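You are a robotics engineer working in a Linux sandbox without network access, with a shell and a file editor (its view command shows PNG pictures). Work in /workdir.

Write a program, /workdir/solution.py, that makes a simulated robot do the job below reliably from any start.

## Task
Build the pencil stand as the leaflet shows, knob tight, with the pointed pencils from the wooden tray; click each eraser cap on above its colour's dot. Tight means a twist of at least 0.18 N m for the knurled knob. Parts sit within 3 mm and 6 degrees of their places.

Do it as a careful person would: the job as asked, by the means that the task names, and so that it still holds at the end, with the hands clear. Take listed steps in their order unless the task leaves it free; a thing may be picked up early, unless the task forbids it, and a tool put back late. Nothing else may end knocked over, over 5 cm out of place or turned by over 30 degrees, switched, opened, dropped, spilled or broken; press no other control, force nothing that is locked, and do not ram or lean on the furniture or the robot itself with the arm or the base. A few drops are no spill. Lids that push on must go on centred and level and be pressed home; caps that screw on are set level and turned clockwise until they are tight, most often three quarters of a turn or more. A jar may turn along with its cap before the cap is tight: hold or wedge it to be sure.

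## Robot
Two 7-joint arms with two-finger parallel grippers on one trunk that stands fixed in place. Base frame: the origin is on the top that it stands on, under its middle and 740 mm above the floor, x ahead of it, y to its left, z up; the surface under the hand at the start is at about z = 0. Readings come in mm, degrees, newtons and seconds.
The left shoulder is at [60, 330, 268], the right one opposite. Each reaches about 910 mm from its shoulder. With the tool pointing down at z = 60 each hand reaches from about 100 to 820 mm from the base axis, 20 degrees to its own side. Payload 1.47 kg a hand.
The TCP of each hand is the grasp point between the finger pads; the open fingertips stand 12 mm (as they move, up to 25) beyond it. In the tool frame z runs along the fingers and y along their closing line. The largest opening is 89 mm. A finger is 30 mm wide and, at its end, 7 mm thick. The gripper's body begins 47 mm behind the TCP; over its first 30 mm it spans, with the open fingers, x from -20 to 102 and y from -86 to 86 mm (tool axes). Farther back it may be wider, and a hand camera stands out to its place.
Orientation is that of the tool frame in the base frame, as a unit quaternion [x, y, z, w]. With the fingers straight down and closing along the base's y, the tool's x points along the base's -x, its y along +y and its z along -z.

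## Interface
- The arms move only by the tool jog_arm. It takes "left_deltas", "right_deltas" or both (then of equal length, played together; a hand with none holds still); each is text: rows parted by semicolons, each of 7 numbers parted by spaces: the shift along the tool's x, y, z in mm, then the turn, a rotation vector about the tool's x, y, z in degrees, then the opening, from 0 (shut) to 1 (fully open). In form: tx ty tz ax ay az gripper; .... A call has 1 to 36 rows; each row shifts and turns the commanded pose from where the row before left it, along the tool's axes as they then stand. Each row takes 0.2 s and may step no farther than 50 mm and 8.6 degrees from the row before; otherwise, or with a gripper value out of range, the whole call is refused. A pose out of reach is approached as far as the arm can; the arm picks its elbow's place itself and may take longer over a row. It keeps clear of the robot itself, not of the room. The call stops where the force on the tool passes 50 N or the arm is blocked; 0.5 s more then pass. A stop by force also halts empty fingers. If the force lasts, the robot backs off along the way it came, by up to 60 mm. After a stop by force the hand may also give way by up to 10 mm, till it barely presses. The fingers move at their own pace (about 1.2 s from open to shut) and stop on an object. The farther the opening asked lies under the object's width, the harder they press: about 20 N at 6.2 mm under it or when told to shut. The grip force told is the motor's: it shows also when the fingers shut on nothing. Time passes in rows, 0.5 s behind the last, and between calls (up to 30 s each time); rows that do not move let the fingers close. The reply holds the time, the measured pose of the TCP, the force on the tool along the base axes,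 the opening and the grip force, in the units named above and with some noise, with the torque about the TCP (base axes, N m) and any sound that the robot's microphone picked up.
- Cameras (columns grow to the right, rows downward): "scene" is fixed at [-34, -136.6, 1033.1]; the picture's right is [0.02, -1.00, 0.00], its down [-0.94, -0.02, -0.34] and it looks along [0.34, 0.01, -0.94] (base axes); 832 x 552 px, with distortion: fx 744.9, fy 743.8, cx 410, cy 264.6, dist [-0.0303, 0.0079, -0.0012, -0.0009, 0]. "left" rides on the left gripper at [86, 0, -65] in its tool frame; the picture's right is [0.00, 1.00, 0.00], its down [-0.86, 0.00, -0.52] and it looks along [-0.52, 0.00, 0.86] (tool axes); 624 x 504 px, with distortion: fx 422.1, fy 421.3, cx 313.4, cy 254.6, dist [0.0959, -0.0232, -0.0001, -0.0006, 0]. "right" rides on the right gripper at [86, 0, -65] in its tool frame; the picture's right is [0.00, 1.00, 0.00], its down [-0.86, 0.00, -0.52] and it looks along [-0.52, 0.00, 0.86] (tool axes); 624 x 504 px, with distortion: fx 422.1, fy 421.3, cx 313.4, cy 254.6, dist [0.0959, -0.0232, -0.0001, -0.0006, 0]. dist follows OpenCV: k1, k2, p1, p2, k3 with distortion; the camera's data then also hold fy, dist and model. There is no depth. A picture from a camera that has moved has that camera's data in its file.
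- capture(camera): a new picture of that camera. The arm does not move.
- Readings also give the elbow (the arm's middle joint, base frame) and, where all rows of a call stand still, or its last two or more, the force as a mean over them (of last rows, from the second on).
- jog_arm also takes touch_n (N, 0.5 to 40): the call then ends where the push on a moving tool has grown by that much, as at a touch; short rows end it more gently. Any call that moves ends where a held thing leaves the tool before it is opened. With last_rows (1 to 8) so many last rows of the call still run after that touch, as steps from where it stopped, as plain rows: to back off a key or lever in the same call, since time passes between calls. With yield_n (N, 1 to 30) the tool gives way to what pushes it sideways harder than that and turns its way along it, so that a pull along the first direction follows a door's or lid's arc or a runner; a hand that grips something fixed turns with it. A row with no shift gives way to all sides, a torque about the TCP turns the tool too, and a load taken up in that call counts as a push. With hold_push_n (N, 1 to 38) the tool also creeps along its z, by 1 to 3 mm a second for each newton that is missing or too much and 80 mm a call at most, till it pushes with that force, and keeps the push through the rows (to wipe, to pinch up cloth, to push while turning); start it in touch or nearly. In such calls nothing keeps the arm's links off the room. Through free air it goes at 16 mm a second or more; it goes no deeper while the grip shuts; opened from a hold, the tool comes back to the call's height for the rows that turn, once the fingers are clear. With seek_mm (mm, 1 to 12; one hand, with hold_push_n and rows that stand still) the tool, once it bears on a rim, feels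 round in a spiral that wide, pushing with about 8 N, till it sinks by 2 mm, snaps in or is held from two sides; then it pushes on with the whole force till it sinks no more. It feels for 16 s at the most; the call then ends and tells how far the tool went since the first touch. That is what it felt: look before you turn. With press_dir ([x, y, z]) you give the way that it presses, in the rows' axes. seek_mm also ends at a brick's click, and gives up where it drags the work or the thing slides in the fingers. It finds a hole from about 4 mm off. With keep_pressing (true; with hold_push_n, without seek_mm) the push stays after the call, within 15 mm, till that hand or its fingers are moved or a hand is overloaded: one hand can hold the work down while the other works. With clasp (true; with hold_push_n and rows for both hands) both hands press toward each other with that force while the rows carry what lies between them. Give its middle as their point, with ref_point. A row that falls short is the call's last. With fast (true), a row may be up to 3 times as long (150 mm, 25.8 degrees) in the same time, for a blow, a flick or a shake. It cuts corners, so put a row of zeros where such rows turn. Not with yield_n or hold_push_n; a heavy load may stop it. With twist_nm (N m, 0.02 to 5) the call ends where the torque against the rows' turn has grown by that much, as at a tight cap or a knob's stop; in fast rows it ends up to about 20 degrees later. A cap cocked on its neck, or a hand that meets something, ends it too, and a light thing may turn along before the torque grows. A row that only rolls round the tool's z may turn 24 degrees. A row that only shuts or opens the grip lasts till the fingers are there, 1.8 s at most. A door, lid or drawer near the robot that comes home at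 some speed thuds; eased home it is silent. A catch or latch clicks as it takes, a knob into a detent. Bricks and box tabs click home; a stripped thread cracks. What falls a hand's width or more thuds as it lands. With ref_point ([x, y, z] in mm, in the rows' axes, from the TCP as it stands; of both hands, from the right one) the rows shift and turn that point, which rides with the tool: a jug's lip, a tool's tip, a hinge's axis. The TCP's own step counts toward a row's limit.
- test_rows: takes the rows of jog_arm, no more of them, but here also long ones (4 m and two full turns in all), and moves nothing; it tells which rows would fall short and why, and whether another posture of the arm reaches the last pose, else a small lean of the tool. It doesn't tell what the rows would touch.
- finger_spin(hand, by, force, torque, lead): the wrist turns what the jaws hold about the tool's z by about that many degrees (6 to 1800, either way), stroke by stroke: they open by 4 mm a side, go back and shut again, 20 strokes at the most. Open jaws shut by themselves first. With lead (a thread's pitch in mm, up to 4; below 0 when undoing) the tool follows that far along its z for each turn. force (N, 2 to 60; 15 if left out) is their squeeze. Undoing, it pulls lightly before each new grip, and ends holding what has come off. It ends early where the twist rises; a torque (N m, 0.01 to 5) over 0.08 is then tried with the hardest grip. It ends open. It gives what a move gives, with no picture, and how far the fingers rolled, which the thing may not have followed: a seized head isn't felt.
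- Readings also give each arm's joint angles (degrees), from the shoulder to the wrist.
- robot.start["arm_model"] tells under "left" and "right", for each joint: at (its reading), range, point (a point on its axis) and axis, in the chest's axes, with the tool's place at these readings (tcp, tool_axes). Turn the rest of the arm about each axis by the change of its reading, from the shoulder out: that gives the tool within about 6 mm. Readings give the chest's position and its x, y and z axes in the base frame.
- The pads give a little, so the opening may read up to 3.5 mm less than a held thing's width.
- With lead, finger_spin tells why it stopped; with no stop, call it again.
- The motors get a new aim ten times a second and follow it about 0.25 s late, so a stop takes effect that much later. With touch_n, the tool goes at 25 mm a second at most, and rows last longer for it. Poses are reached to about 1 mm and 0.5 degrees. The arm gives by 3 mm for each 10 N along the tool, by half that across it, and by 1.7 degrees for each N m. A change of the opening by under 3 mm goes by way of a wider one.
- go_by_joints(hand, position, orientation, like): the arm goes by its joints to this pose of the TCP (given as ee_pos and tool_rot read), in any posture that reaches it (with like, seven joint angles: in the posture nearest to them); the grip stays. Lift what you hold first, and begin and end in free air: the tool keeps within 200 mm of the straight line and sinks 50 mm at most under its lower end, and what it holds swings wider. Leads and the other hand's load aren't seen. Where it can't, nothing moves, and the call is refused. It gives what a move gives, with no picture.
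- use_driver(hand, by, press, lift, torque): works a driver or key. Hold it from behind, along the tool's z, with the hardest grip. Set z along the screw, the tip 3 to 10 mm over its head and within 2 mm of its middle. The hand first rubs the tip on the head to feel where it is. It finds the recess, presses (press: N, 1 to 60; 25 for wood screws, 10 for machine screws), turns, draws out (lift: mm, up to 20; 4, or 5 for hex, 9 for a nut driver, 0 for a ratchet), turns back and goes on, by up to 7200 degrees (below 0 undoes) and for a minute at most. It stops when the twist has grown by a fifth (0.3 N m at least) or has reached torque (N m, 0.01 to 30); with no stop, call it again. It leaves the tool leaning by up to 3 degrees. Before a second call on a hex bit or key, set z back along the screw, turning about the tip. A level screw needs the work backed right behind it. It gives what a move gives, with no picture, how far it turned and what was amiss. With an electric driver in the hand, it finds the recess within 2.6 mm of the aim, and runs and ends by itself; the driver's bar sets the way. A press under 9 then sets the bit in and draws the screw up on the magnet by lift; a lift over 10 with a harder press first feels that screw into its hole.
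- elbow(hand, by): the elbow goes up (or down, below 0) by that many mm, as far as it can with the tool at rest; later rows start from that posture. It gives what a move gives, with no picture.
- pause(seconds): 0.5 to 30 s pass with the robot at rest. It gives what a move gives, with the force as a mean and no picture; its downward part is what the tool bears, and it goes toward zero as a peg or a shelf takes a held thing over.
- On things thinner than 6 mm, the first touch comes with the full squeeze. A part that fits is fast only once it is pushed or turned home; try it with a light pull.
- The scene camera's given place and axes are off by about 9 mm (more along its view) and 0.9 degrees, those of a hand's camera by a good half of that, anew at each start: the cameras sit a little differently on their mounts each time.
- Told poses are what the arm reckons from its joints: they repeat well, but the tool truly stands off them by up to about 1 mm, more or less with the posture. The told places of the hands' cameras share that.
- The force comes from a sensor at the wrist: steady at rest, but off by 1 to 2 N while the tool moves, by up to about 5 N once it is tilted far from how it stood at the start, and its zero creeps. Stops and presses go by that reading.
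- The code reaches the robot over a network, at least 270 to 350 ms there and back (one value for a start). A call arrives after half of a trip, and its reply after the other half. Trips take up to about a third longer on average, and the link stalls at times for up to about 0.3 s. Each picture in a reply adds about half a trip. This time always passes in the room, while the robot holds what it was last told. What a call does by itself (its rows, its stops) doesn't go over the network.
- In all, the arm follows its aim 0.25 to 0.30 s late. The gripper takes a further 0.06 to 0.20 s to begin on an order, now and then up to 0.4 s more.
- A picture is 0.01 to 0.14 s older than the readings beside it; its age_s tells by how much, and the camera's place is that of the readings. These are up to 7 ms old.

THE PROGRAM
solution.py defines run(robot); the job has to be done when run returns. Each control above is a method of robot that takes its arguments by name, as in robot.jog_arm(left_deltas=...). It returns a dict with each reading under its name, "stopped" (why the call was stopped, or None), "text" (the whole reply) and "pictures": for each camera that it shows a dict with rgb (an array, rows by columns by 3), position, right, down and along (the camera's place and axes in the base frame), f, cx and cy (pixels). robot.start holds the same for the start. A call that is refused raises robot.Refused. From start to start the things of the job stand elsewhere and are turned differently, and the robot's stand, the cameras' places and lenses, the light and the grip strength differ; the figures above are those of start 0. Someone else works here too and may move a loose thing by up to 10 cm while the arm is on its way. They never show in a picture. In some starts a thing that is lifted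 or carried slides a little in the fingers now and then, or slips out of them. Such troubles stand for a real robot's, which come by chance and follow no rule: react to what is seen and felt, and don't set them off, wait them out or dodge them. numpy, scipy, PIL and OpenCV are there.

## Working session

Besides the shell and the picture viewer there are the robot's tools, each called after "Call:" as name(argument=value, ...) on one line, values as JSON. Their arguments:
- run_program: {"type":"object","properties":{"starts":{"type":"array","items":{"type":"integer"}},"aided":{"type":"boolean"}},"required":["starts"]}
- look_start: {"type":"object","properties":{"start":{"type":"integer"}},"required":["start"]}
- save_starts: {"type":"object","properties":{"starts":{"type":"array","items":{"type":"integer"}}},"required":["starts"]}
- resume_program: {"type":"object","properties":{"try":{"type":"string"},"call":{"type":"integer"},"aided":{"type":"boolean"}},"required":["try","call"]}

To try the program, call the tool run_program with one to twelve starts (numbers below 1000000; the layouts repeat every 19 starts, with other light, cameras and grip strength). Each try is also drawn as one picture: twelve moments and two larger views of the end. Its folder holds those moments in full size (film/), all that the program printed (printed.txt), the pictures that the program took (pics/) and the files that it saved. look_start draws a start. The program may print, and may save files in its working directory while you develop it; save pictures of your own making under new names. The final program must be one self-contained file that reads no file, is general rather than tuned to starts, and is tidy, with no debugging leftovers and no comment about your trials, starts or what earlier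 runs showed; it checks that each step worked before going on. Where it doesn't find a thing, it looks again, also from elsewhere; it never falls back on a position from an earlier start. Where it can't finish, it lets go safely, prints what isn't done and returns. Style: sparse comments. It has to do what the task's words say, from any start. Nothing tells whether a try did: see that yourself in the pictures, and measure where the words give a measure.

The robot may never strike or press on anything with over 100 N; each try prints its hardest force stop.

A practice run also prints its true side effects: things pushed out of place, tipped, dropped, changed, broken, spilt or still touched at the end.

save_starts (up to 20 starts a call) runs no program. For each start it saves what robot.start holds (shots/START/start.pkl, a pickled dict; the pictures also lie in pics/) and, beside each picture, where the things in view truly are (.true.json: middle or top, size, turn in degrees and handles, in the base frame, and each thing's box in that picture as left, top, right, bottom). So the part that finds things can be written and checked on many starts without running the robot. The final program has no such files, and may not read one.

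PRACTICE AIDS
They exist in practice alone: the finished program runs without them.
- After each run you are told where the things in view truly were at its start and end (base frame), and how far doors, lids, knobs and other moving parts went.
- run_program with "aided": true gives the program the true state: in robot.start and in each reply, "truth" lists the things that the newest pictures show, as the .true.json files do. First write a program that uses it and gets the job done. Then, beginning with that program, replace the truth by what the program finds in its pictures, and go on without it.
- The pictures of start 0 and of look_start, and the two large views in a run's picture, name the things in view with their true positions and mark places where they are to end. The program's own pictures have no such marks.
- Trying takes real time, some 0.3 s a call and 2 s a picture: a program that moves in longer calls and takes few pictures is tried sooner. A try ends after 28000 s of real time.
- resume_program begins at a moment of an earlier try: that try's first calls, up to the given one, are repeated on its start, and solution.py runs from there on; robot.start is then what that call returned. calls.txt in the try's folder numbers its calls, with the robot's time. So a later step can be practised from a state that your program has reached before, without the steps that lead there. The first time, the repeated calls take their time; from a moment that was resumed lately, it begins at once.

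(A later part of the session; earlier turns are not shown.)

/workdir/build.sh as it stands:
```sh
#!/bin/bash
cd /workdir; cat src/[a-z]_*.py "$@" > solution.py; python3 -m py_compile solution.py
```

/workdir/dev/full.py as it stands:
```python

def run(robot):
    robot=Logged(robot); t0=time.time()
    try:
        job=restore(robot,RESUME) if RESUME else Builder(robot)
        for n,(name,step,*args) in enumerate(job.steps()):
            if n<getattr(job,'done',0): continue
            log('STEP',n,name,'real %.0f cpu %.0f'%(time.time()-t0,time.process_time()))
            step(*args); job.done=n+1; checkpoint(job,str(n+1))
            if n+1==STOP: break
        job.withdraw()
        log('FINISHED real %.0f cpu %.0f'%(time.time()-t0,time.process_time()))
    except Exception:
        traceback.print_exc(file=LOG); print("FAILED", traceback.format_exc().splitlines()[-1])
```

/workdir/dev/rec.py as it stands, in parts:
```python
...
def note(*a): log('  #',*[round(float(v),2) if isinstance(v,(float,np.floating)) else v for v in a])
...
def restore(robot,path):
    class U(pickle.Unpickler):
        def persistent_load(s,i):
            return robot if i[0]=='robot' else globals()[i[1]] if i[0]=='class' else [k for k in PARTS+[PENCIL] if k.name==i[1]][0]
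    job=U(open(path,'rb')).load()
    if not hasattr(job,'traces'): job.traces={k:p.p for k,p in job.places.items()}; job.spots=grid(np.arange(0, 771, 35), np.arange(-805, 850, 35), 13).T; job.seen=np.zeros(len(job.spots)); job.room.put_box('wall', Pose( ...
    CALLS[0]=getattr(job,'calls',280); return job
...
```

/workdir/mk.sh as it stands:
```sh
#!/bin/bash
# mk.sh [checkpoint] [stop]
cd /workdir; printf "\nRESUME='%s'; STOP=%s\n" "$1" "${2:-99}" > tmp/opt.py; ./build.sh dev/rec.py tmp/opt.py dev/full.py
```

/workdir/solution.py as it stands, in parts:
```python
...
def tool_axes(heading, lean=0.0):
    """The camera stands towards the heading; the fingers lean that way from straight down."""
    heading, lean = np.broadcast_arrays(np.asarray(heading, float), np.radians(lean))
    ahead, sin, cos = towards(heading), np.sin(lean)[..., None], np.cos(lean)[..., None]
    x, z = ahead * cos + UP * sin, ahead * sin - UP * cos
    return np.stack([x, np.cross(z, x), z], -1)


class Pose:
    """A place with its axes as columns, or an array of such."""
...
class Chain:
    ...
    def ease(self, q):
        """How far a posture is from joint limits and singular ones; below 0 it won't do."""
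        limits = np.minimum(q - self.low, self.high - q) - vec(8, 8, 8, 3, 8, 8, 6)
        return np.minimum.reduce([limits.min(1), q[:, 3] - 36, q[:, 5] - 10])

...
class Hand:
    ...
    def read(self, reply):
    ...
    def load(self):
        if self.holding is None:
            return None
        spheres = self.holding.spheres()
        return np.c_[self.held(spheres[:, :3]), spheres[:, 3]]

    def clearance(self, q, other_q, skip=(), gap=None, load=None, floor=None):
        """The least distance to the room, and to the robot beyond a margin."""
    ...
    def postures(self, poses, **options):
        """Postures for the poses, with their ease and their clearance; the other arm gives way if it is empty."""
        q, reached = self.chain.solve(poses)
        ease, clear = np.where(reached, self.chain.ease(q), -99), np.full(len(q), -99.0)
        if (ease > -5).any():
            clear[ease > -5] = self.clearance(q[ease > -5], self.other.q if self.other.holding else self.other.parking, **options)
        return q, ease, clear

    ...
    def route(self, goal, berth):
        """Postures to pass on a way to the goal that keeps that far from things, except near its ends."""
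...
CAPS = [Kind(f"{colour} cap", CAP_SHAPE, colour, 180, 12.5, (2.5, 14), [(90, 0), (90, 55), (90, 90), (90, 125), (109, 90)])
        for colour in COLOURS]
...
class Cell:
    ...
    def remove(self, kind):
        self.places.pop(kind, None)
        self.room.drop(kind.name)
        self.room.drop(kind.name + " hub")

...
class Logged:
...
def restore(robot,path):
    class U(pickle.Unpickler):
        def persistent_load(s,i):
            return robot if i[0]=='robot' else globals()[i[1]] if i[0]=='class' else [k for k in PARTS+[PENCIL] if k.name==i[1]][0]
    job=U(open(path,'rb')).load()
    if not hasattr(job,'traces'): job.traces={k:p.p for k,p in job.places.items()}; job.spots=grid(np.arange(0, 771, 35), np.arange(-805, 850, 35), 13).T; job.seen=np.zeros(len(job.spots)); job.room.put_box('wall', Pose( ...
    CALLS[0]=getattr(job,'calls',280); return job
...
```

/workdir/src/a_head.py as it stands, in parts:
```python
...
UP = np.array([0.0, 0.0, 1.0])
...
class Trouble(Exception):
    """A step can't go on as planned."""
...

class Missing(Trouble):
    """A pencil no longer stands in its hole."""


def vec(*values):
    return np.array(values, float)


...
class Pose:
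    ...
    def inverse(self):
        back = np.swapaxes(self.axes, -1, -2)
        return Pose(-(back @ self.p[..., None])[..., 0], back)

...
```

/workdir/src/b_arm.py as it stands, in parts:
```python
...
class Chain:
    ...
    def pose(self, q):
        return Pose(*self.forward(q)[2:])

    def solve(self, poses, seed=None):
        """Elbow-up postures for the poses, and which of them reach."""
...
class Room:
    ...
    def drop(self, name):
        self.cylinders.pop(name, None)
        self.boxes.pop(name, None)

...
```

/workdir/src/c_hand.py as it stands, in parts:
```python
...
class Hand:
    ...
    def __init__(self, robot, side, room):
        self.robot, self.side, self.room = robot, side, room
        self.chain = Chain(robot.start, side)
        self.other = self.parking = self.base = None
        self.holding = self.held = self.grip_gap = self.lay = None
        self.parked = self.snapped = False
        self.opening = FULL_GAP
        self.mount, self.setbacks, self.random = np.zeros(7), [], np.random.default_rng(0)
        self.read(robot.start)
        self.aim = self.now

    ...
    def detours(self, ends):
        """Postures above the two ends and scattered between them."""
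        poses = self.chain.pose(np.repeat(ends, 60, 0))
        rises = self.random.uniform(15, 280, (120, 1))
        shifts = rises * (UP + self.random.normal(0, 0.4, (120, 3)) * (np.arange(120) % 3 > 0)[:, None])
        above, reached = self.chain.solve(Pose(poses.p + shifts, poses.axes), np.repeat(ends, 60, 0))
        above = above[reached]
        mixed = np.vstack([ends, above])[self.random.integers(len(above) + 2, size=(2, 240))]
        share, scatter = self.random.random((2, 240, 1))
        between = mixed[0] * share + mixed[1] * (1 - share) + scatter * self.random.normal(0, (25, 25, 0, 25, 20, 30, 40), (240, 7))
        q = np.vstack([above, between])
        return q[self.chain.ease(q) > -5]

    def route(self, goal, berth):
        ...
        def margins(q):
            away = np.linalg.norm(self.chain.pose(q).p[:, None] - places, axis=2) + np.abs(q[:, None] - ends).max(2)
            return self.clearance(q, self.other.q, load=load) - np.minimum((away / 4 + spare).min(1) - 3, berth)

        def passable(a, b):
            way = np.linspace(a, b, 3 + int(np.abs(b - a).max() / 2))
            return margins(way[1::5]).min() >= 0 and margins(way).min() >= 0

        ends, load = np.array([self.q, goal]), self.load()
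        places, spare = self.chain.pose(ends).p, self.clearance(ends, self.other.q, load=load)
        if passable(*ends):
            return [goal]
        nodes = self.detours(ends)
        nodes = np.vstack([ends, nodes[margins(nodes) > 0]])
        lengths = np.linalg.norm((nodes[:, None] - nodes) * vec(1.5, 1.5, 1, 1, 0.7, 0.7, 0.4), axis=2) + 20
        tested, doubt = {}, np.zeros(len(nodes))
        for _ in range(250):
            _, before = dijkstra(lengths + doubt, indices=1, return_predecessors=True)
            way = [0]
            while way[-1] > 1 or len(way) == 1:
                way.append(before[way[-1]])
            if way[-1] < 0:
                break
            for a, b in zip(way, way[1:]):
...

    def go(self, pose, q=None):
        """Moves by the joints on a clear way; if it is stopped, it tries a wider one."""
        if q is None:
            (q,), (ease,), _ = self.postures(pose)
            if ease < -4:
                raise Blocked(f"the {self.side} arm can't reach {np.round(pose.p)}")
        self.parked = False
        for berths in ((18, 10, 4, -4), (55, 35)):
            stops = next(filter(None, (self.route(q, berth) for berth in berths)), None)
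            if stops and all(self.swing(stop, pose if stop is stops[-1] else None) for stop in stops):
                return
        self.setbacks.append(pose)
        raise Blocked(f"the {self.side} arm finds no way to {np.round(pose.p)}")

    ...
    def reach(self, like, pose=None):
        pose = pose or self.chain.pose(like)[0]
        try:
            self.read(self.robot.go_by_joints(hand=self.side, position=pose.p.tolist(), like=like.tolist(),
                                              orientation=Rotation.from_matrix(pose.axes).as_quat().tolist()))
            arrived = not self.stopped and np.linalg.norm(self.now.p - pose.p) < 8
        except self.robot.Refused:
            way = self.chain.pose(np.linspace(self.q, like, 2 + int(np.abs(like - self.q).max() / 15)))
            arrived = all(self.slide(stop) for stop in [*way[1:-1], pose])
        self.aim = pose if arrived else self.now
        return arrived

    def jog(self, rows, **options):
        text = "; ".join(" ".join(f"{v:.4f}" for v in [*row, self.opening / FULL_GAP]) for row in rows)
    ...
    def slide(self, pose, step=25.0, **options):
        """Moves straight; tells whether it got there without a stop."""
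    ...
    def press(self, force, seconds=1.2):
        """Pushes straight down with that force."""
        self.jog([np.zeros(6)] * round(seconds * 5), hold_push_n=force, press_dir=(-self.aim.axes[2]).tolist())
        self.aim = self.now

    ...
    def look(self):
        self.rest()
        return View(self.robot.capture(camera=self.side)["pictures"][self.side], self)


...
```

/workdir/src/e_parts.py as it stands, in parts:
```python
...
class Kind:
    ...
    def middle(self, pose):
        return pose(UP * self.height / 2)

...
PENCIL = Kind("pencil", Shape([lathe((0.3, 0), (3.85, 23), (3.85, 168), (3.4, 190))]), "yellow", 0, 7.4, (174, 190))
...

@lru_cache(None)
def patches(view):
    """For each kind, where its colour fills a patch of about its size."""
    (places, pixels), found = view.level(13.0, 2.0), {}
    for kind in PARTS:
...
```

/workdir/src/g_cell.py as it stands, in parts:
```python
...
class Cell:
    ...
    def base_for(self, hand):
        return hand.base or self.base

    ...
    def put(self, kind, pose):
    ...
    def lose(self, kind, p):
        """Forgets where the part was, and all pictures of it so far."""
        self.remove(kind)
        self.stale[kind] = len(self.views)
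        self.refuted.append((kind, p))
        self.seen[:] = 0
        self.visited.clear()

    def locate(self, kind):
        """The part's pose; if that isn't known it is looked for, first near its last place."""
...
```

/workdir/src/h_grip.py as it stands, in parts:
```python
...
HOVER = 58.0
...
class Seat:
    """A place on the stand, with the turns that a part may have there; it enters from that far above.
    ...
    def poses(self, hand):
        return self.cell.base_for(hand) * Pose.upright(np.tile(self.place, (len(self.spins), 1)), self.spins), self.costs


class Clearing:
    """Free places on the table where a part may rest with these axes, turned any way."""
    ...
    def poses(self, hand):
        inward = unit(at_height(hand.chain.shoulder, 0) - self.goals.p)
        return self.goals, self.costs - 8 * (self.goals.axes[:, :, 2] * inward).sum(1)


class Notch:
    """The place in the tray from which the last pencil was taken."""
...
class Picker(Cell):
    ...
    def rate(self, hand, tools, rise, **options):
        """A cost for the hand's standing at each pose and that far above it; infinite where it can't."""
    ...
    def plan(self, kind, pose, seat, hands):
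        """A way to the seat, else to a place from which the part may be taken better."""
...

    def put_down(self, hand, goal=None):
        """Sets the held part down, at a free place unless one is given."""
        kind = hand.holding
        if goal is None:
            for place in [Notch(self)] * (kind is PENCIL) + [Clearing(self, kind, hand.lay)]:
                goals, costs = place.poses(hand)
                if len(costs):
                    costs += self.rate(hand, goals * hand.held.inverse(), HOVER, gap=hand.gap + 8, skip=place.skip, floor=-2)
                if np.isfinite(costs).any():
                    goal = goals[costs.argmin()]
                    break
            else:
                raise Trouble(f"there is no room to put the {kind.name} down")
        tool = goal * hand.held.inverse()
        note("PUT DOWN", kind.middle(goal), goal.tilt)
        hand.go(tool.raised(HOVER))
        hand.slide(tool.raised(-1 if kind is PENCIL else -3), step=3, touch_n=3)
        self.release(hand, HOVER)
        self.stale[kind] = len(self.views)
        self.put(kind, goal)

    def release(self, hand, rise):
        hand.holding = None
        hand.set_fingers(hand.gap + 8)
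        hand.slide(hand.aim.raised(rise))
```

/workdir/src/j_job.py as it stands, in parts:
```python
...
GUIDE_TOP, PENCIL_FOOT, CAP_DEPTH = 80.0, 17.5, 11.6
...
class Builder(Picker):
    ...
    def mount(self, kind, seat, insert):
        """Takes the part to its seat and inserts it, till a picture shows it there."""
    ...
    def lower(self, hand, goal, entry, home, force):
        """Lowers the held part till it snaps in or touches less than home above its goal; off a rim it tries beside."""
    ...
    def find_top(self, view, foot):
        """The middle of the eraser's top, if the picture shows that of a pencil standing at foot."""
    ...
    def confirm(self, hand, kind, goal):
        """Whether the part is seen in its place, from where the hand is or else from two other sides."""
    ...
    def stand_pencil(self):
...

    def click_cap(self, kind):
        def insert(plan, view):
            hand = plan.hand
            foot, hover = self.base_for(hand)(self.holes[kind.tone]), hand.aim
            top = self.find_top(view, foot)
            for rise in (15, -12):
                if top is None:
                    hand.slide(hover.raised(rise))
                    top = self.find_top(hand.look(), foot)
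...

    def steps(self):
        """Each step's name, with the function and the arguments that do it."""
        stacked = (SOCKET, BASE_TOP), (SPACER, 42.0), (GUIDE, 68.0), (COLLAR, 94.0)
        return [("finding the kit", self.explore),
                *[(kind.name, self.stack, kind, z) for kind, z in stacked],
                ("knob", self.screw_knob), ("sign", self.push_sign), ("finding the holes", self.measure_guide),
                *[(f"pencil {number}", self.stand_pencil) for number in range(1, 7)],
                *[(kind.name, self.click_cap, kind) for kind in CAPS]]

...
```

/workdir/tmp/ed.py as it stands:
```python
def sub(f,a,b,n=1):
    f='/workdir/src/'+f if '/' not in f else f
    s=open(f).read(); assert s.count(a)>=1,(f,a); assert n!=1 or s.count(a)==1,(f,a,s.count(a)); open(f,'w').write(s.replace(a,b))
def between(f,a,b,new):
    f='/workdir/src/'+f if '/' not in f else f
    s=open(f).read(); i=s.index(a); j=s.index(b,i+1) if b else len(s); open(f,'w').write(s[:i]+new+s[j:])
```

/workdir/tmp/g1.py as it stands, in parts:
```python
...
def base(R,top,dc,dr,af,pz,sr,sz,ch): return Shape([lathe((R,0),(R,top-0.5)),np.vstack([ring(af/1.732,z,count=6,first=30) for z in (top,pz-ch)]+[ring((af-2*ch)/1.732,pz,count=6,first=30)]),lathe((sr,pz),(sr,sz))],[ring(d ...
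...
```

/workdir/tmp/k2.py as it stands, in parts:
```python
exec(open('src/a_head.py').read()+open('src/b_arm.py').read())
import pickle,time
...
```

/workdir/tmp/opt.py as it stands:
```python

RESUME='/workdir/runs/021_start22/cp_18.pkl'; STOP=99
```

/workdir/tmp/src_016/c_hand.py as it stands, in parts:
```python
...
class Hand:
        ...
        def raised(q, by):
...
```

```bash
cd /workdir && cat > tmp/pl.py <<'E'
import os,sys,time,glob
os.chdir('/workdir/tmp')
exec(open('/workdir/solution.py').read())
def log(*a): print(*a)
job=restore(Logged.__new__(Logged),'/workdir/runs/021_start22/cp_18.pkl')
job.__class__=Builder
d=pickle.load(open(sorted(glob.glob('/workdir/runs/023_start22/v_*'))[-1],'rb'))
h=job.left; h.q=d['q']; h.gap=d['gap']; h.holding=CAPS[4]; h.held=Pose(*d['held']); job.right.q=job.right.parking
job.remove(CAPS[4])
print(h.q,h.clearance(h.q[None],job.right.q,load=h.load()),h.chain.ease(h.q[None]))
for hd in range(0,360,45):
    (q,),e,c=h.postures(Pose((426,74,89),tool_axes(hd,35)))
    if e[0]<0 or c[0]<0: continue
    t=time.time()
    print(hd,q.round(),e,c,[len(h.route(q,b) or []) for b in (18,10,4,-4,18,10)],round(time.time()-t,1))
E
python3 tmp/pl.py
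```

```text
[128.  -14.3   6.4 157.9  -1.4  71.3  -4. ] [15.01] [20.1]
45 [ 49.  12.   0. 131. -47.  51. 129.] [40.11] [18.61] [0, 0, 0, 0, 0, 0] 12.1
90 [ 46.  26.   0. 108. -24.  75. 149.] [20.03] [18.61] [0, 0, 0, 0, 0, 0] 13.5
180 [  27.   30.    0.  100.   15.   82. -160.] [9.5] [18.61] [0, 0, 0, 0, 0, 0] 13.5
225 [  21.   18.    0.  121.   36.   62. -137.] [31.68] [18.61] [0, 0, 0, 0, 0, 0] 13.0
270 [  26.    5.    0.  141.   65.   35. -119.] [24.85] [15.65] [0, 0, 0, 0, 0, 0] 12.4
```

```bash
cd /workdir && python3 - <<'E'
exec(open('tmp/ed.py').read())
sub('c_hand.py','self.mount, self.setbacks, self.random = np.zeros(7), [], np.random.default_rng(0)','self.mount, self.setbacks, self.trail, self.random = np.zeros(7), [], [], np.random.default_rng(0)')
sub('c_hand.py','''        """Postures above the two ends and scattered between them."""''','''        """Postures above the two ends, those passed lately, and others scattered between them."""''')
sub('c_hand.py','''        above = above[reached]
        mixed = np.vstack([ends, above])[self.random.integers(len(above) + 2, size=(2, 240))]
''','''        known = np.vstack([above[reached], self.parking, *self.trail[-16:]])
        mixed = np.vstack([ends, known])[self.random.integers(len(known) + 2, size=(2, 240))]
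''')
sub('c_hand.py','q = np.vstack([above, between])','q = np.vstack([known, between])')
sub('c_hand.py','''        self.aim = pose if arrived else self.now
        return arrived
''','''        self.aim = pose if arrived else self.now
        self.trail.append(self.q)
        return arrived
''')
between('h_grip.py','    def put_down(self','    def release(','''    def free_place(self, hand):
        """A pose in which the hand can set down what it holds."""
        for place in [Notch(self)] * (hand.holding is PENCIL) + [Clearing(self, hand.holding, hand.lay)]:
            goals, costs = place.poses(hand)
            if len(costs):
                costs = costs + self.rate(hand, goals * hand.held.inverse(), HOVER, gap=hand.gap + 8, skip=place.skip, floor=-2)
            if np.isfinite(costs).any():
                return goals[costs.argmin()]
        raise Trouble(f"there is no room to put the {hand.holding.name} down")

    def put_down(self, hand, goal=None):
        """Sets the held part down, at a free place unless one is given."""
        kind = hand.holding
        for _ in range(4):
            goal = goal or self.free_place(hand)
            tool = goal * hand.held.inverse()
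            note("PUT DOWN", kind.middle(goal), goal.tilt)
            try:
                hand.go(tool.raised(HOVER))
            except Blocked:
                goal = None
                continue
            hand.slide(tool.raised(-1 if kind is PENCIL else -3), step=3, touch_n=3)
            self.release(hand, HOVER)
            self.stale[kind] = len(self.views)
            self.put(kind, goal)
            return
        raise Trouble(f"there is no way to put the {kind.name} down")

''')
s=open('dev/rec.py').read()
s=s.replace("    if not hasattr(job,'traces')","    for h in job.hands: h.__dict__.setdefault('trail',[])\n    if not hasattr(job,'traces')")
open('dev/rec.py','w').write(s)
s=open('tmp/pl.py').read()
s=s.replace("job.remove(CAPS[4])","job.remove(CAPS[4]); h.trail=list(np.array([[-45, -26, -3, 118, -1, 90, -3],[5, -37, -2, 133, -2, 89, -7],[55, -49, -1, 148, -2, 88, -11],[105, -60, 0, 163, -3, 88, -14],[125, -42, 0, 174, 1, 59, 5],[133, -14, 0, 158, -2, 71, -2]],float))")
open('tmp/pl.py','w').write(s)
E
./mk.sh; python3 tmp/pl.py
```

```text
[128.  -14.3   6.4 157.9  -1.4  71.3  -4. ] [15.01] [20.1]
45 [ 49.  12.   0. 131. -47.  51. 129.] [40.11] [18.61] [0, 0, 0, 0, 0, 0] 12.9
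90 [ 46.  26.   0. 108. -24.  75. 149.] [20.03] [18.61] [0, 0, 0, 0, 0, 0] 12.9
180 [  27.   30.    0.  100.   15.   82. -160.] [9.5] [18.61] [0, 0, 0, 0, 0, 0] 13.5
225 [  21.   18.    0.  121.   36.   62. -137.] [31.68] [18.61] [0, 0, 0, 0, 0, 0] 12.9
270 [  26.    5.    0.  141.   65.   35. -119.] [24.85] [15.65] [0, 0, 0, 0, 0, 0] 12.2
```

```bash
cd /workdir && cat >> tmp/pl.py <<'E'
T=np.array([h.q,*h.trail[::-1],h.parking])
for a,b in zip(T,T[1:]):
    w=np.linspace(a,b,8); print(a.round(),h.clearance(w,job.right.q,load=h.load()).round())
(q,),e,c=h.postures(Pose((426,74,89),tool_axes(225,35)))
up,_=h.chain.solve(Pose(vec(426,74,89)+np.outer(np.arange(0,300,30),UP),tool_axes(225,35)),q); print(h.clearance(up,job.right.q,load=h.load()).round())
print({k:v.round() for k,v in job.room.cylinders.items()})
E
sed -i 's/^for hd in range(0,360,45)/for hd in []/' tmp/pl.py; python3 tmp/pl.py
```

```text
[128.  -14.3   6.4 157.9  -1.4  71.3  -4. ] [15.01] [20.1]
[128. -14.   6. 158.  -1.  71.  -4.] [15. 15. 15. 14. 14. 14. 14. 13.]
[133. -14.   0. 158.  -2.  71.  -2.] [13. 14. 14. 14. 14. 14. 14. 13.]
[125. -42.   0. 174.   1.  59.   5.] [13. 29. 30. 25. 21. 20. 22. 28.]
[105. -60.   0. 163.  -3.  88. -14.] [28. 23. 34. 57. 78. 73. 53. 40.]
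[ 55. -49.  -1. 148.  -2.  88. -11.] [ 40.  32.  31.  32.  47.  72. 102. 134.]
[  5. -37.  -2. 133.  -2.  89.  -7.] [134. 166. 193. 180. 169. 162. 157. 155.]
[-45. -26.  -3. 118.  -1.  90.  -3.] [155. 156. 161. 167. 176. 186. 196. 205.]
[ 14.  44.  74.  83.  88.  98. 107. 118. 132. 150.]
{'mast': array([  5.,   0.,  75., 140.]), 'pole': array([ -30.,    0.,   45., 1100.]), 'left': array([ 60., 330.,  62., 330.]), 'right': array([  60., -330.,   62.,  330.]), 'base': array([270., 155.,  77.,  14.]), 'post': array([270., 155.,  16., 130.]), 'peg 0': array([426., 285.,   3.,  18.]), 'peg 1': array([426., 321.,   3.,  18.]), 'peg 2': array([426., 357.,   3.,  18.]), 'peg 3': array([425., 394.,   3.,  18.]), 'peg 4': array([425., 430.,   3.,  18.]), 'peg 5': array([425., 466.,   3.,  18.]), 'pink cap': array([454., 228.,   6.,  26.]), 'discs': array([270., 155.,  57.,  82.]), 'pin': array([270., 155.,   4., 139.]), 'blue pencil': array([271., 199.,  11., 224.]), 'green pencil': array([309., 176.,  11., 224.]), 'purple pencil': array([232., 178.,   8., 210.]), 'orange pencil': array([308., 132.,  11., 224.]), 'pink pencil': array([231., 133.,   8., 210.]), 'red pencil': array([269., 111.,  11., 224.])}
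```

```bash
cd /workdir && python3 - <<'E'
exec(open('tmp/ed.py').read())
between('c_hand.py','        tested, doubt = {}, np.zeros(len(nodes))','    def go(self','''        doubt = np.zeros(len(nodes))
        for failures in range(250):
            # As ways fail, short hops are preferred more and more.
            costs = lengths ** (1 + min(failures / 40, 1.5)) * (1 + doubt)
            before, way = dijkstra(costs, indices=1, return_predecessors=True)[1], [0]
            while way[-1] > 1 or len(way) == 1:
                way.append(before[way[-1]])
            if way[-1] < 0:
                break
            blocked = next(([a, b] for a, b in zip(way, way[1:]) if not passable(a, b)), None)
            if not blocked:
                for middle in way[1:-1]:
                    k = way.index(middle)
                    if passable(way[k - 1], way[k + 1]):
                        way.remove(middle)
                return list(nodes[way[1:]])
            lengths[blocked, blocked[::-1]] = np.inf
            doubt[blocked] += 0.1
        return None

''')
sub('c_hand.py','''        def passable(a, b):
            way = np.linspace(a, b, 3 + int(np.abs(b - a).max() / 2))
''','''        @lru_cache(None)
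        def passable(a, b):
            way = np.linspace(nodes[a], nodes[b], 3 + int(np.abs(nodes[b] - nodes[a]).max() / 2))
''')
sub('c_hand.py','''        ends, load = np.array([self.q, goal]), self.load()
        places, spare = self.chain.pose(ends).p, self.clearance(ends, self.other.q, load=load)
        if passable(*ends):
''','''        nodes = ends = np.array([self.q, goal])
        load = self.load()
        places, spare = self.chain.pose(ends).p, self.clearance(ends, self.other.q, load=load)
        if passable(0, 1):
''')
E
./mk.sh; sed -i 's/^for hd in \[\]/for hd in range(0,360,45)/; /^T=np.array/,$d' tmp/pl.py; python3 tmp/pl.py; cat tmp/rt.py | head -40
```

```text
[128.  -14.3   6.4 157.9  -1.4  71.3  -4. ] [15.01] [20.1]
45 [ 49.  12.   0. 131. -47.  51. 129.] [40.11] [18.61] [4, 3, 3, 2, 5, 5] 6.8
90 [ 46.  26.   0. 108. -24.  75. 149.] [20.03] [18.61] [5, 4, 4, 3, 4, 3] 7.2
180 [  27.   30.    0.  100.   15.   82. -160.] [9.5] [18.61] [5, 4, 4, 3, 4, 4] 7.8
225 [  21.   18.    0.  121.   36.   62. -137.] [31.68] [18.61] [3, 5, 5, 4, 5, 4] 6.5
270 [  26.    5.    0.  141.   65.   35. -119.] [24.85] [15.65] [4, 4, 4, 3, 4, 4] 4.4
import os,sys,time
os.chdir('/workdir/tmp/w')
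exec(open('/workdir/solution.py').read())
def log(*a): print(*a)
for s in (1,6,8,13,14,15):
    job=restore(Logged.__new__(Logged),f'cp_fail_{s}.pkl'); h,goal=job.fail
    h.random=np.random.default_rng(0); h.setbacks=[]
    print(s,h.side,h.q.round(),goal.round(),h.clearance(np.array([h.q,goal]),h.other.q,load=h.load()), 'park',[job.parking_for(x).round()[[0,1,3]] for x in job.hands])
    for berth in (18,10,4,-4):
        t=time.time(); r=h.route(goal,berth); print('   ',berth,r and [x.round().astype(int).tolist() for x in r[:-1]],round(time.time()-t,1))
        if r: break
```

```bash
cd /workdir && timeout 300 python3 tmp/rt.py 2>&1 | cut -c1-200 | tail -16; ./mk.sh /workdir/runs/021_start22/cp_18.pkl
```

```text
1 right [129. -57.   1. 171.  -9.  71. -62.] [ 81. -37.   0. 171.  15.  62.  34.] [57.7   5.53] park [array([-100.,  -14.,  103.]), array([-100.,  -14.,  103.])]
    18 [[111, -66, 1, 155, 6, 99, -17], [86, -55, 0, 164, -2, 79, 45]] 0.5
6 right [  30.   35.    4.   68.   40.  113. -127.] [ 81.  23.   0. 119. -61.  33. -72.] [23.32 -5.08] park [array([-100.,  -14.,  103.]), array([-100.,  -14.,  103.])]
    18 [[32, 13, 3, 75, 15, 104, -129], [70, -1, 0, 116, -36, 45, -113], [75, 16, 0, 119, -54, 33, -86]] 0.7
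8 left [  41.   23.    2.   72.   18.  129. -154.] [-100.  -14.    0.  103.    0.   91.    0.] [96.86 -9.9 ] park [array([-60., -14., 103.]), array([-100.,  -14.,  103.])]
    18 [[-47, 20, 1, 54, 6, 131, -41], [-75, 22, 0, 93, -25, 122, -13], [-104, 10, 0, 104, -11, 116, 4], [-107, -2, 0, 117, 1, 104, -16], [-102, -11, 0, 95, 0, 96, -2]] 0.9
13 right [  76.   13.    5.  126.  -29.   20. -134.] [67. 46.  0. 76. 39. 65. 70.] [-9.02 33.4 ] park [array([-100.,  -14.,  103.]), array([-100.,  -14.,  103.])]
    18 [[76, 11, 5, 129, -29, 19, -133], [56, 18, 3, 101, 4, 45, -85]] 0.2
14 right [ 45.  25.   2. 105.  23.  78.  32.] [ 52.  44.   0.  58.  57.  77. -96.] [39.88 20.28] park [array([-100.,  -14.,  103.]), array([-100.,  -14.,  103.])]
    18 [[46, 35, 0, 59, 52, 71, -82], [52, 44, 0, 55, 56, 79, -93]] 0.7
15 right [  67.    8.    3.   86.    4.   94. -152.] [-100.  -14.    0.  103.    0.   91.    0.] [37.12 56.07] park [array([-100.,  -14.,  103.]), array([-40., -14., 103.])]
    18 [[-47, 10, 1, 97, 11, 116, -78], [-81, 14, 0, 114, -25, 110, -19]] 0.6
```

Call:
resume_program(try="021_start22", call=576, aided=true)

```text
start 22: the program ran to its end; ended at 1541 s after 129 calls; force stops 0; side effects: none; picture: runs/024_start22/film.png
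truly, at the start (base frame, mm): socket disc middle [292.0, 375.0, 14.0], turned 177.0 degrees; brass spacer middle [284.0, 282.0, 13.0], turned 16.0 degrees; top collar middle [507.0, 497.0, 10.0], turned 122.0 degrees; pointed pencil middle [346.0, -29.0, 35.0], turned 164.0 degrees; pointed pencil middle [340.0, -60.0, 35.0], turned -16.0 degrees; pointed pencil middle [321.0, -121.0, 35.0], turned 164.0 degrees; pointed pencil middle [311.0, -152.0, 35.0], turned 164.0 degrees; pointed pencil middle [295.0, -214.0, 34.0], turned -16.0 degrees; pointed pencil middle [283.0, -243.0, 35.0], turned 164.0 degrees; knurled knob middle [583.0, 420.0, 13.0], turned 160.0 degrees; small sign middle [247.0, 520.0, 20.0], turned 103.0 degrees; eraser cap middle [315.0, 511.0, 13.0], turned 56.0 degrees; eraser cap middle [456.0, 325.0, 13.0], turned 49.0 degrees; eraser cap middle [384.0, 395.0, 13.0], turned -109.0 degrees; eraser cap middle [527.0, 453.0, 13.0], turned -83.0 degrees; eraser cap middle [452.0, 227.0, 13.0], turned -139.0 degrees
truly, at the end (base frame, mm): socket disc middle [270.0, 155.0, 28.0], turned 149.0 degrees; guide disc middle [270.0, 155.0, 81.0], turned -31.0 degrees; top collar middle [270.0, 155.0, 104.0], turned 109.0 degrees; pointed pencil middle [231.0, 133.0, 113.0], turned 180.0 degrees; pointed pencil middle [308.0, 134.0, 113.0], turned 165.0 degrees; pointed pencil middle [91.0, 185.0, 4.0], turned 4.0 degrees; pointed pencil middle [272.0, 198.0, 113.0], turned 165.0 degrees; pointed pencil middle [310.0, 177.0, 113.0], turned 164.0 degrees; pointed pencil middle [269.0, 112.0, 113.0], turned 119.0 degrees; knurled knob middle [270.0, 155.0, 126.0], turned 84.0 degrees; small sign middle [270.0, 155.0, 150.0], turned -90.0 degrees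; eraser cap middle [268.0, 113.0, 210.0], turned 64.0 degrees; eraser cap middle [307.0, 136.0, 210.0], turned -91.0 degrees; eraser cap middle [311.0, 177.0, 210.0], turned -91.0 degrees; eraser cap middle [274.0, 198.0, 210.0], turned -90.0 degrees; eraser cap middle [78.0, 193.0, 13.0], turned 46.0 degrees
FAILED <run_path>.Trouble: the purple cap couldn't be gripped
```

```bash
cd /workdir && python3 - <<'E'
exec(open('tmp/ed.py').read())
sub('a_head.py','''class Missing(Trouble):
    """A pencil no longer stands in its hole."""


''','')
between('j_job.py','    def click_cap(self','    def steps(','''    def check_pencil(self, colour):
        """Stands the pencil up again if it isn't seen at its dot."""
        hand = min(self.hands, key=lambda hand: hand.parked)
        foot = self.base_for(hand)(self.holes[colour])
        with suppress(Blocked):
            if not self.confirm(hand, PENCIL, Pose(foot)):
                self.lose(PENCIL, foot)
                self.traces[PENCIL] = foot
                self.room.put("missing", foot, 8, PENCIL_FOOT + PENCIL.height)
                self.room.drop(f"{colour} pencil")
                self.stand_pencil()

    def click_cap(self, kind):
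        def insert(plan, view):
            hand = plan.hand
            foot, hover = self.base_for(hand)(self.holes[kind.tone]), hand.aim
            top = self.find_top(view, foot)
            for rise in (15, -12):
                if top is None:
                    hand.slide(hover.raised(rise))
                    top = self.find_top(hand.look(), foot)
            if top is not None:
                plan.goal = Pose(top - CAP_DEPTH * UP, plan.goal.axes)
            if not self.lower(hand, plan.goal, CAP_DEPTH, 4, 6):
                return False
            if not hand.snapped:
                hand.press(11)
            self.release(hand, 45)
            return True

        self.check_pencil(kind.tone)
        place, spins = self.holes[kind.tone] + UP * (PENCIL.height - CAP_DEPTH), np.arange(0, 360, 15)
        self.mount(kind, Seat(self, place, spins, CAP_DEPTH, [f"{kind.tone} pencil"], 12.0 * (spins % 180 != 0)), insert)
        self.room.put(f"{kind.tone} pencil", self.base(place), 11, place[2] + kind.height + 2)

''')
between('j_job.py','    def check_pencil(self','    def click_cap(','''    def check_pencil(self, colour):
        """Stands a pencil at the dot again if none is seen there and a loose one is found."""
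        hand = min(self.hands, key=lambda hand: hand.parked)
        foot = self.base_for(hand)(self.holes[colour])
        try:
            if self.confirm(hand, PENCIL, Pose(foot)):
                return
            self.lose(PENCIL, foot)
            self.traces[PENCIL] = foot
            self.locate(PENCIL)
        except Trouble:
            return
        self.room.drop(f"{colour} pencil")
        self.stand_pencil()

''')
E
./mk.sh /workdir/runs/021_start22/cp_18.pkl
```

```text
(no output)
```

Call:
resume_program(try="021_start22", call=576, aided=true)

```text
start 22: the program ran to its end; ended at 1568 s after 161 calls; force stops 0; side effects: none; picture: runs/025_start22/film.png
truly, at the start (base frame, mm): socket disc middle [292.0, 375.0, 14.0], turned 177.0 degrees; brass spacer middle [284.0, 282.0, 13.0], turned 16.0 degrees; top collar middle [507.0, 497.0, 10.0], turned 122.0 degrees; pointed pencil middle [346.0, -29.0, 35.0], turned 164.0 degrees; pointed pencil middle [340.0, -60.0, 35.0], turned -16.0 degrees; pointed pencil middle [321.0, -121.0, 35.0], turned 164.0 degrees; pointed pencil middle [311.0, -152.0, 35.0], turned 164.0 degrees; pointed pencil middle [295.0, -214.0, 34.0], turned -16.0 degrees; pointed pencil middle [283.0, -243.0, 35.0], turned 164.0 degrees; knurled knob middle [583.0, 420.0, 13.0], turned 160.0 degrees; small sign middle [247.0, 520.0, 20.0], turned 103.0 degrees; eraser cap middle [315.0, 511.0, 13.0], turned 56.0 degrees; eraser cap middle [456.0, 325.0, 13.0], turned 49.0 degrees; eraser cap middle [384.0, 395.0, 13.0], turned -109.0 degrees; eraser cap middle [527.0, 453.0, 13.0], turned -83.0 degrees; eraser cap middle [452.0, 227.0, 13.0], turned -139.0 degrees
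truly, at the end (base frame, mm): socket disc middle [270.0, 155.0, 28.0], turned 149.0 degrees; guide disc middle [270.0, 155.0, 81.0], turned -31.0 degrees; top collar middle [270.0, 155.0, 104.0], turned 109.0 degrees; pointed pencil middle [231.0, 133.0, 113.0], turned 179.0 degrees; pointed pencil middle [308.0, 134.0, 113.0], turned 165.0 degrees; pointed pencil middle [234.0, 176.0, 113.0], turned 35.0 degrees; pointed pencil middle [272.0, 198.0, 113.0], turned 165.0 degrees; pointed pencil middle [310.0, 177.0, 113.0], turned 164.0 degrees; pointed pencil middle [269.0, 112.0, 113.0], turned 119.0 degrees; knurled knob middle [270.0, 155.0, 126.0], turned 84.0 degrees; small sign middle [270.0, 155.0, 150.0], turned -90.0 degrees; eraser cap middle [269.0, 114.0, 210.0], turned 64.0 degrees; eraser cap middle [307.0, 136.0, 210.0], turned -91.0 degrees; eraser cap middle [311.0, 177.0, 210.0], turned -92.0 degrees; eraser cap middle [274.0, 198.0, 210.0], turned -90.0 degrees; eraser cap middle [235.0, 174.0, 210.0], turned 92.0 degrees
```

```bash
cd /workdir && python3 sm.py '025*' | cut -c1-300; ./mk.sh "" 99
```

```text
025_start22 ['1568'] [18: relay SLIP PUT_DOWN REFUSED SLIP topx4 surveyx8 grippedx3 sunkx4] [19: topx2] => FINISHED real 224 cpu 17
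```

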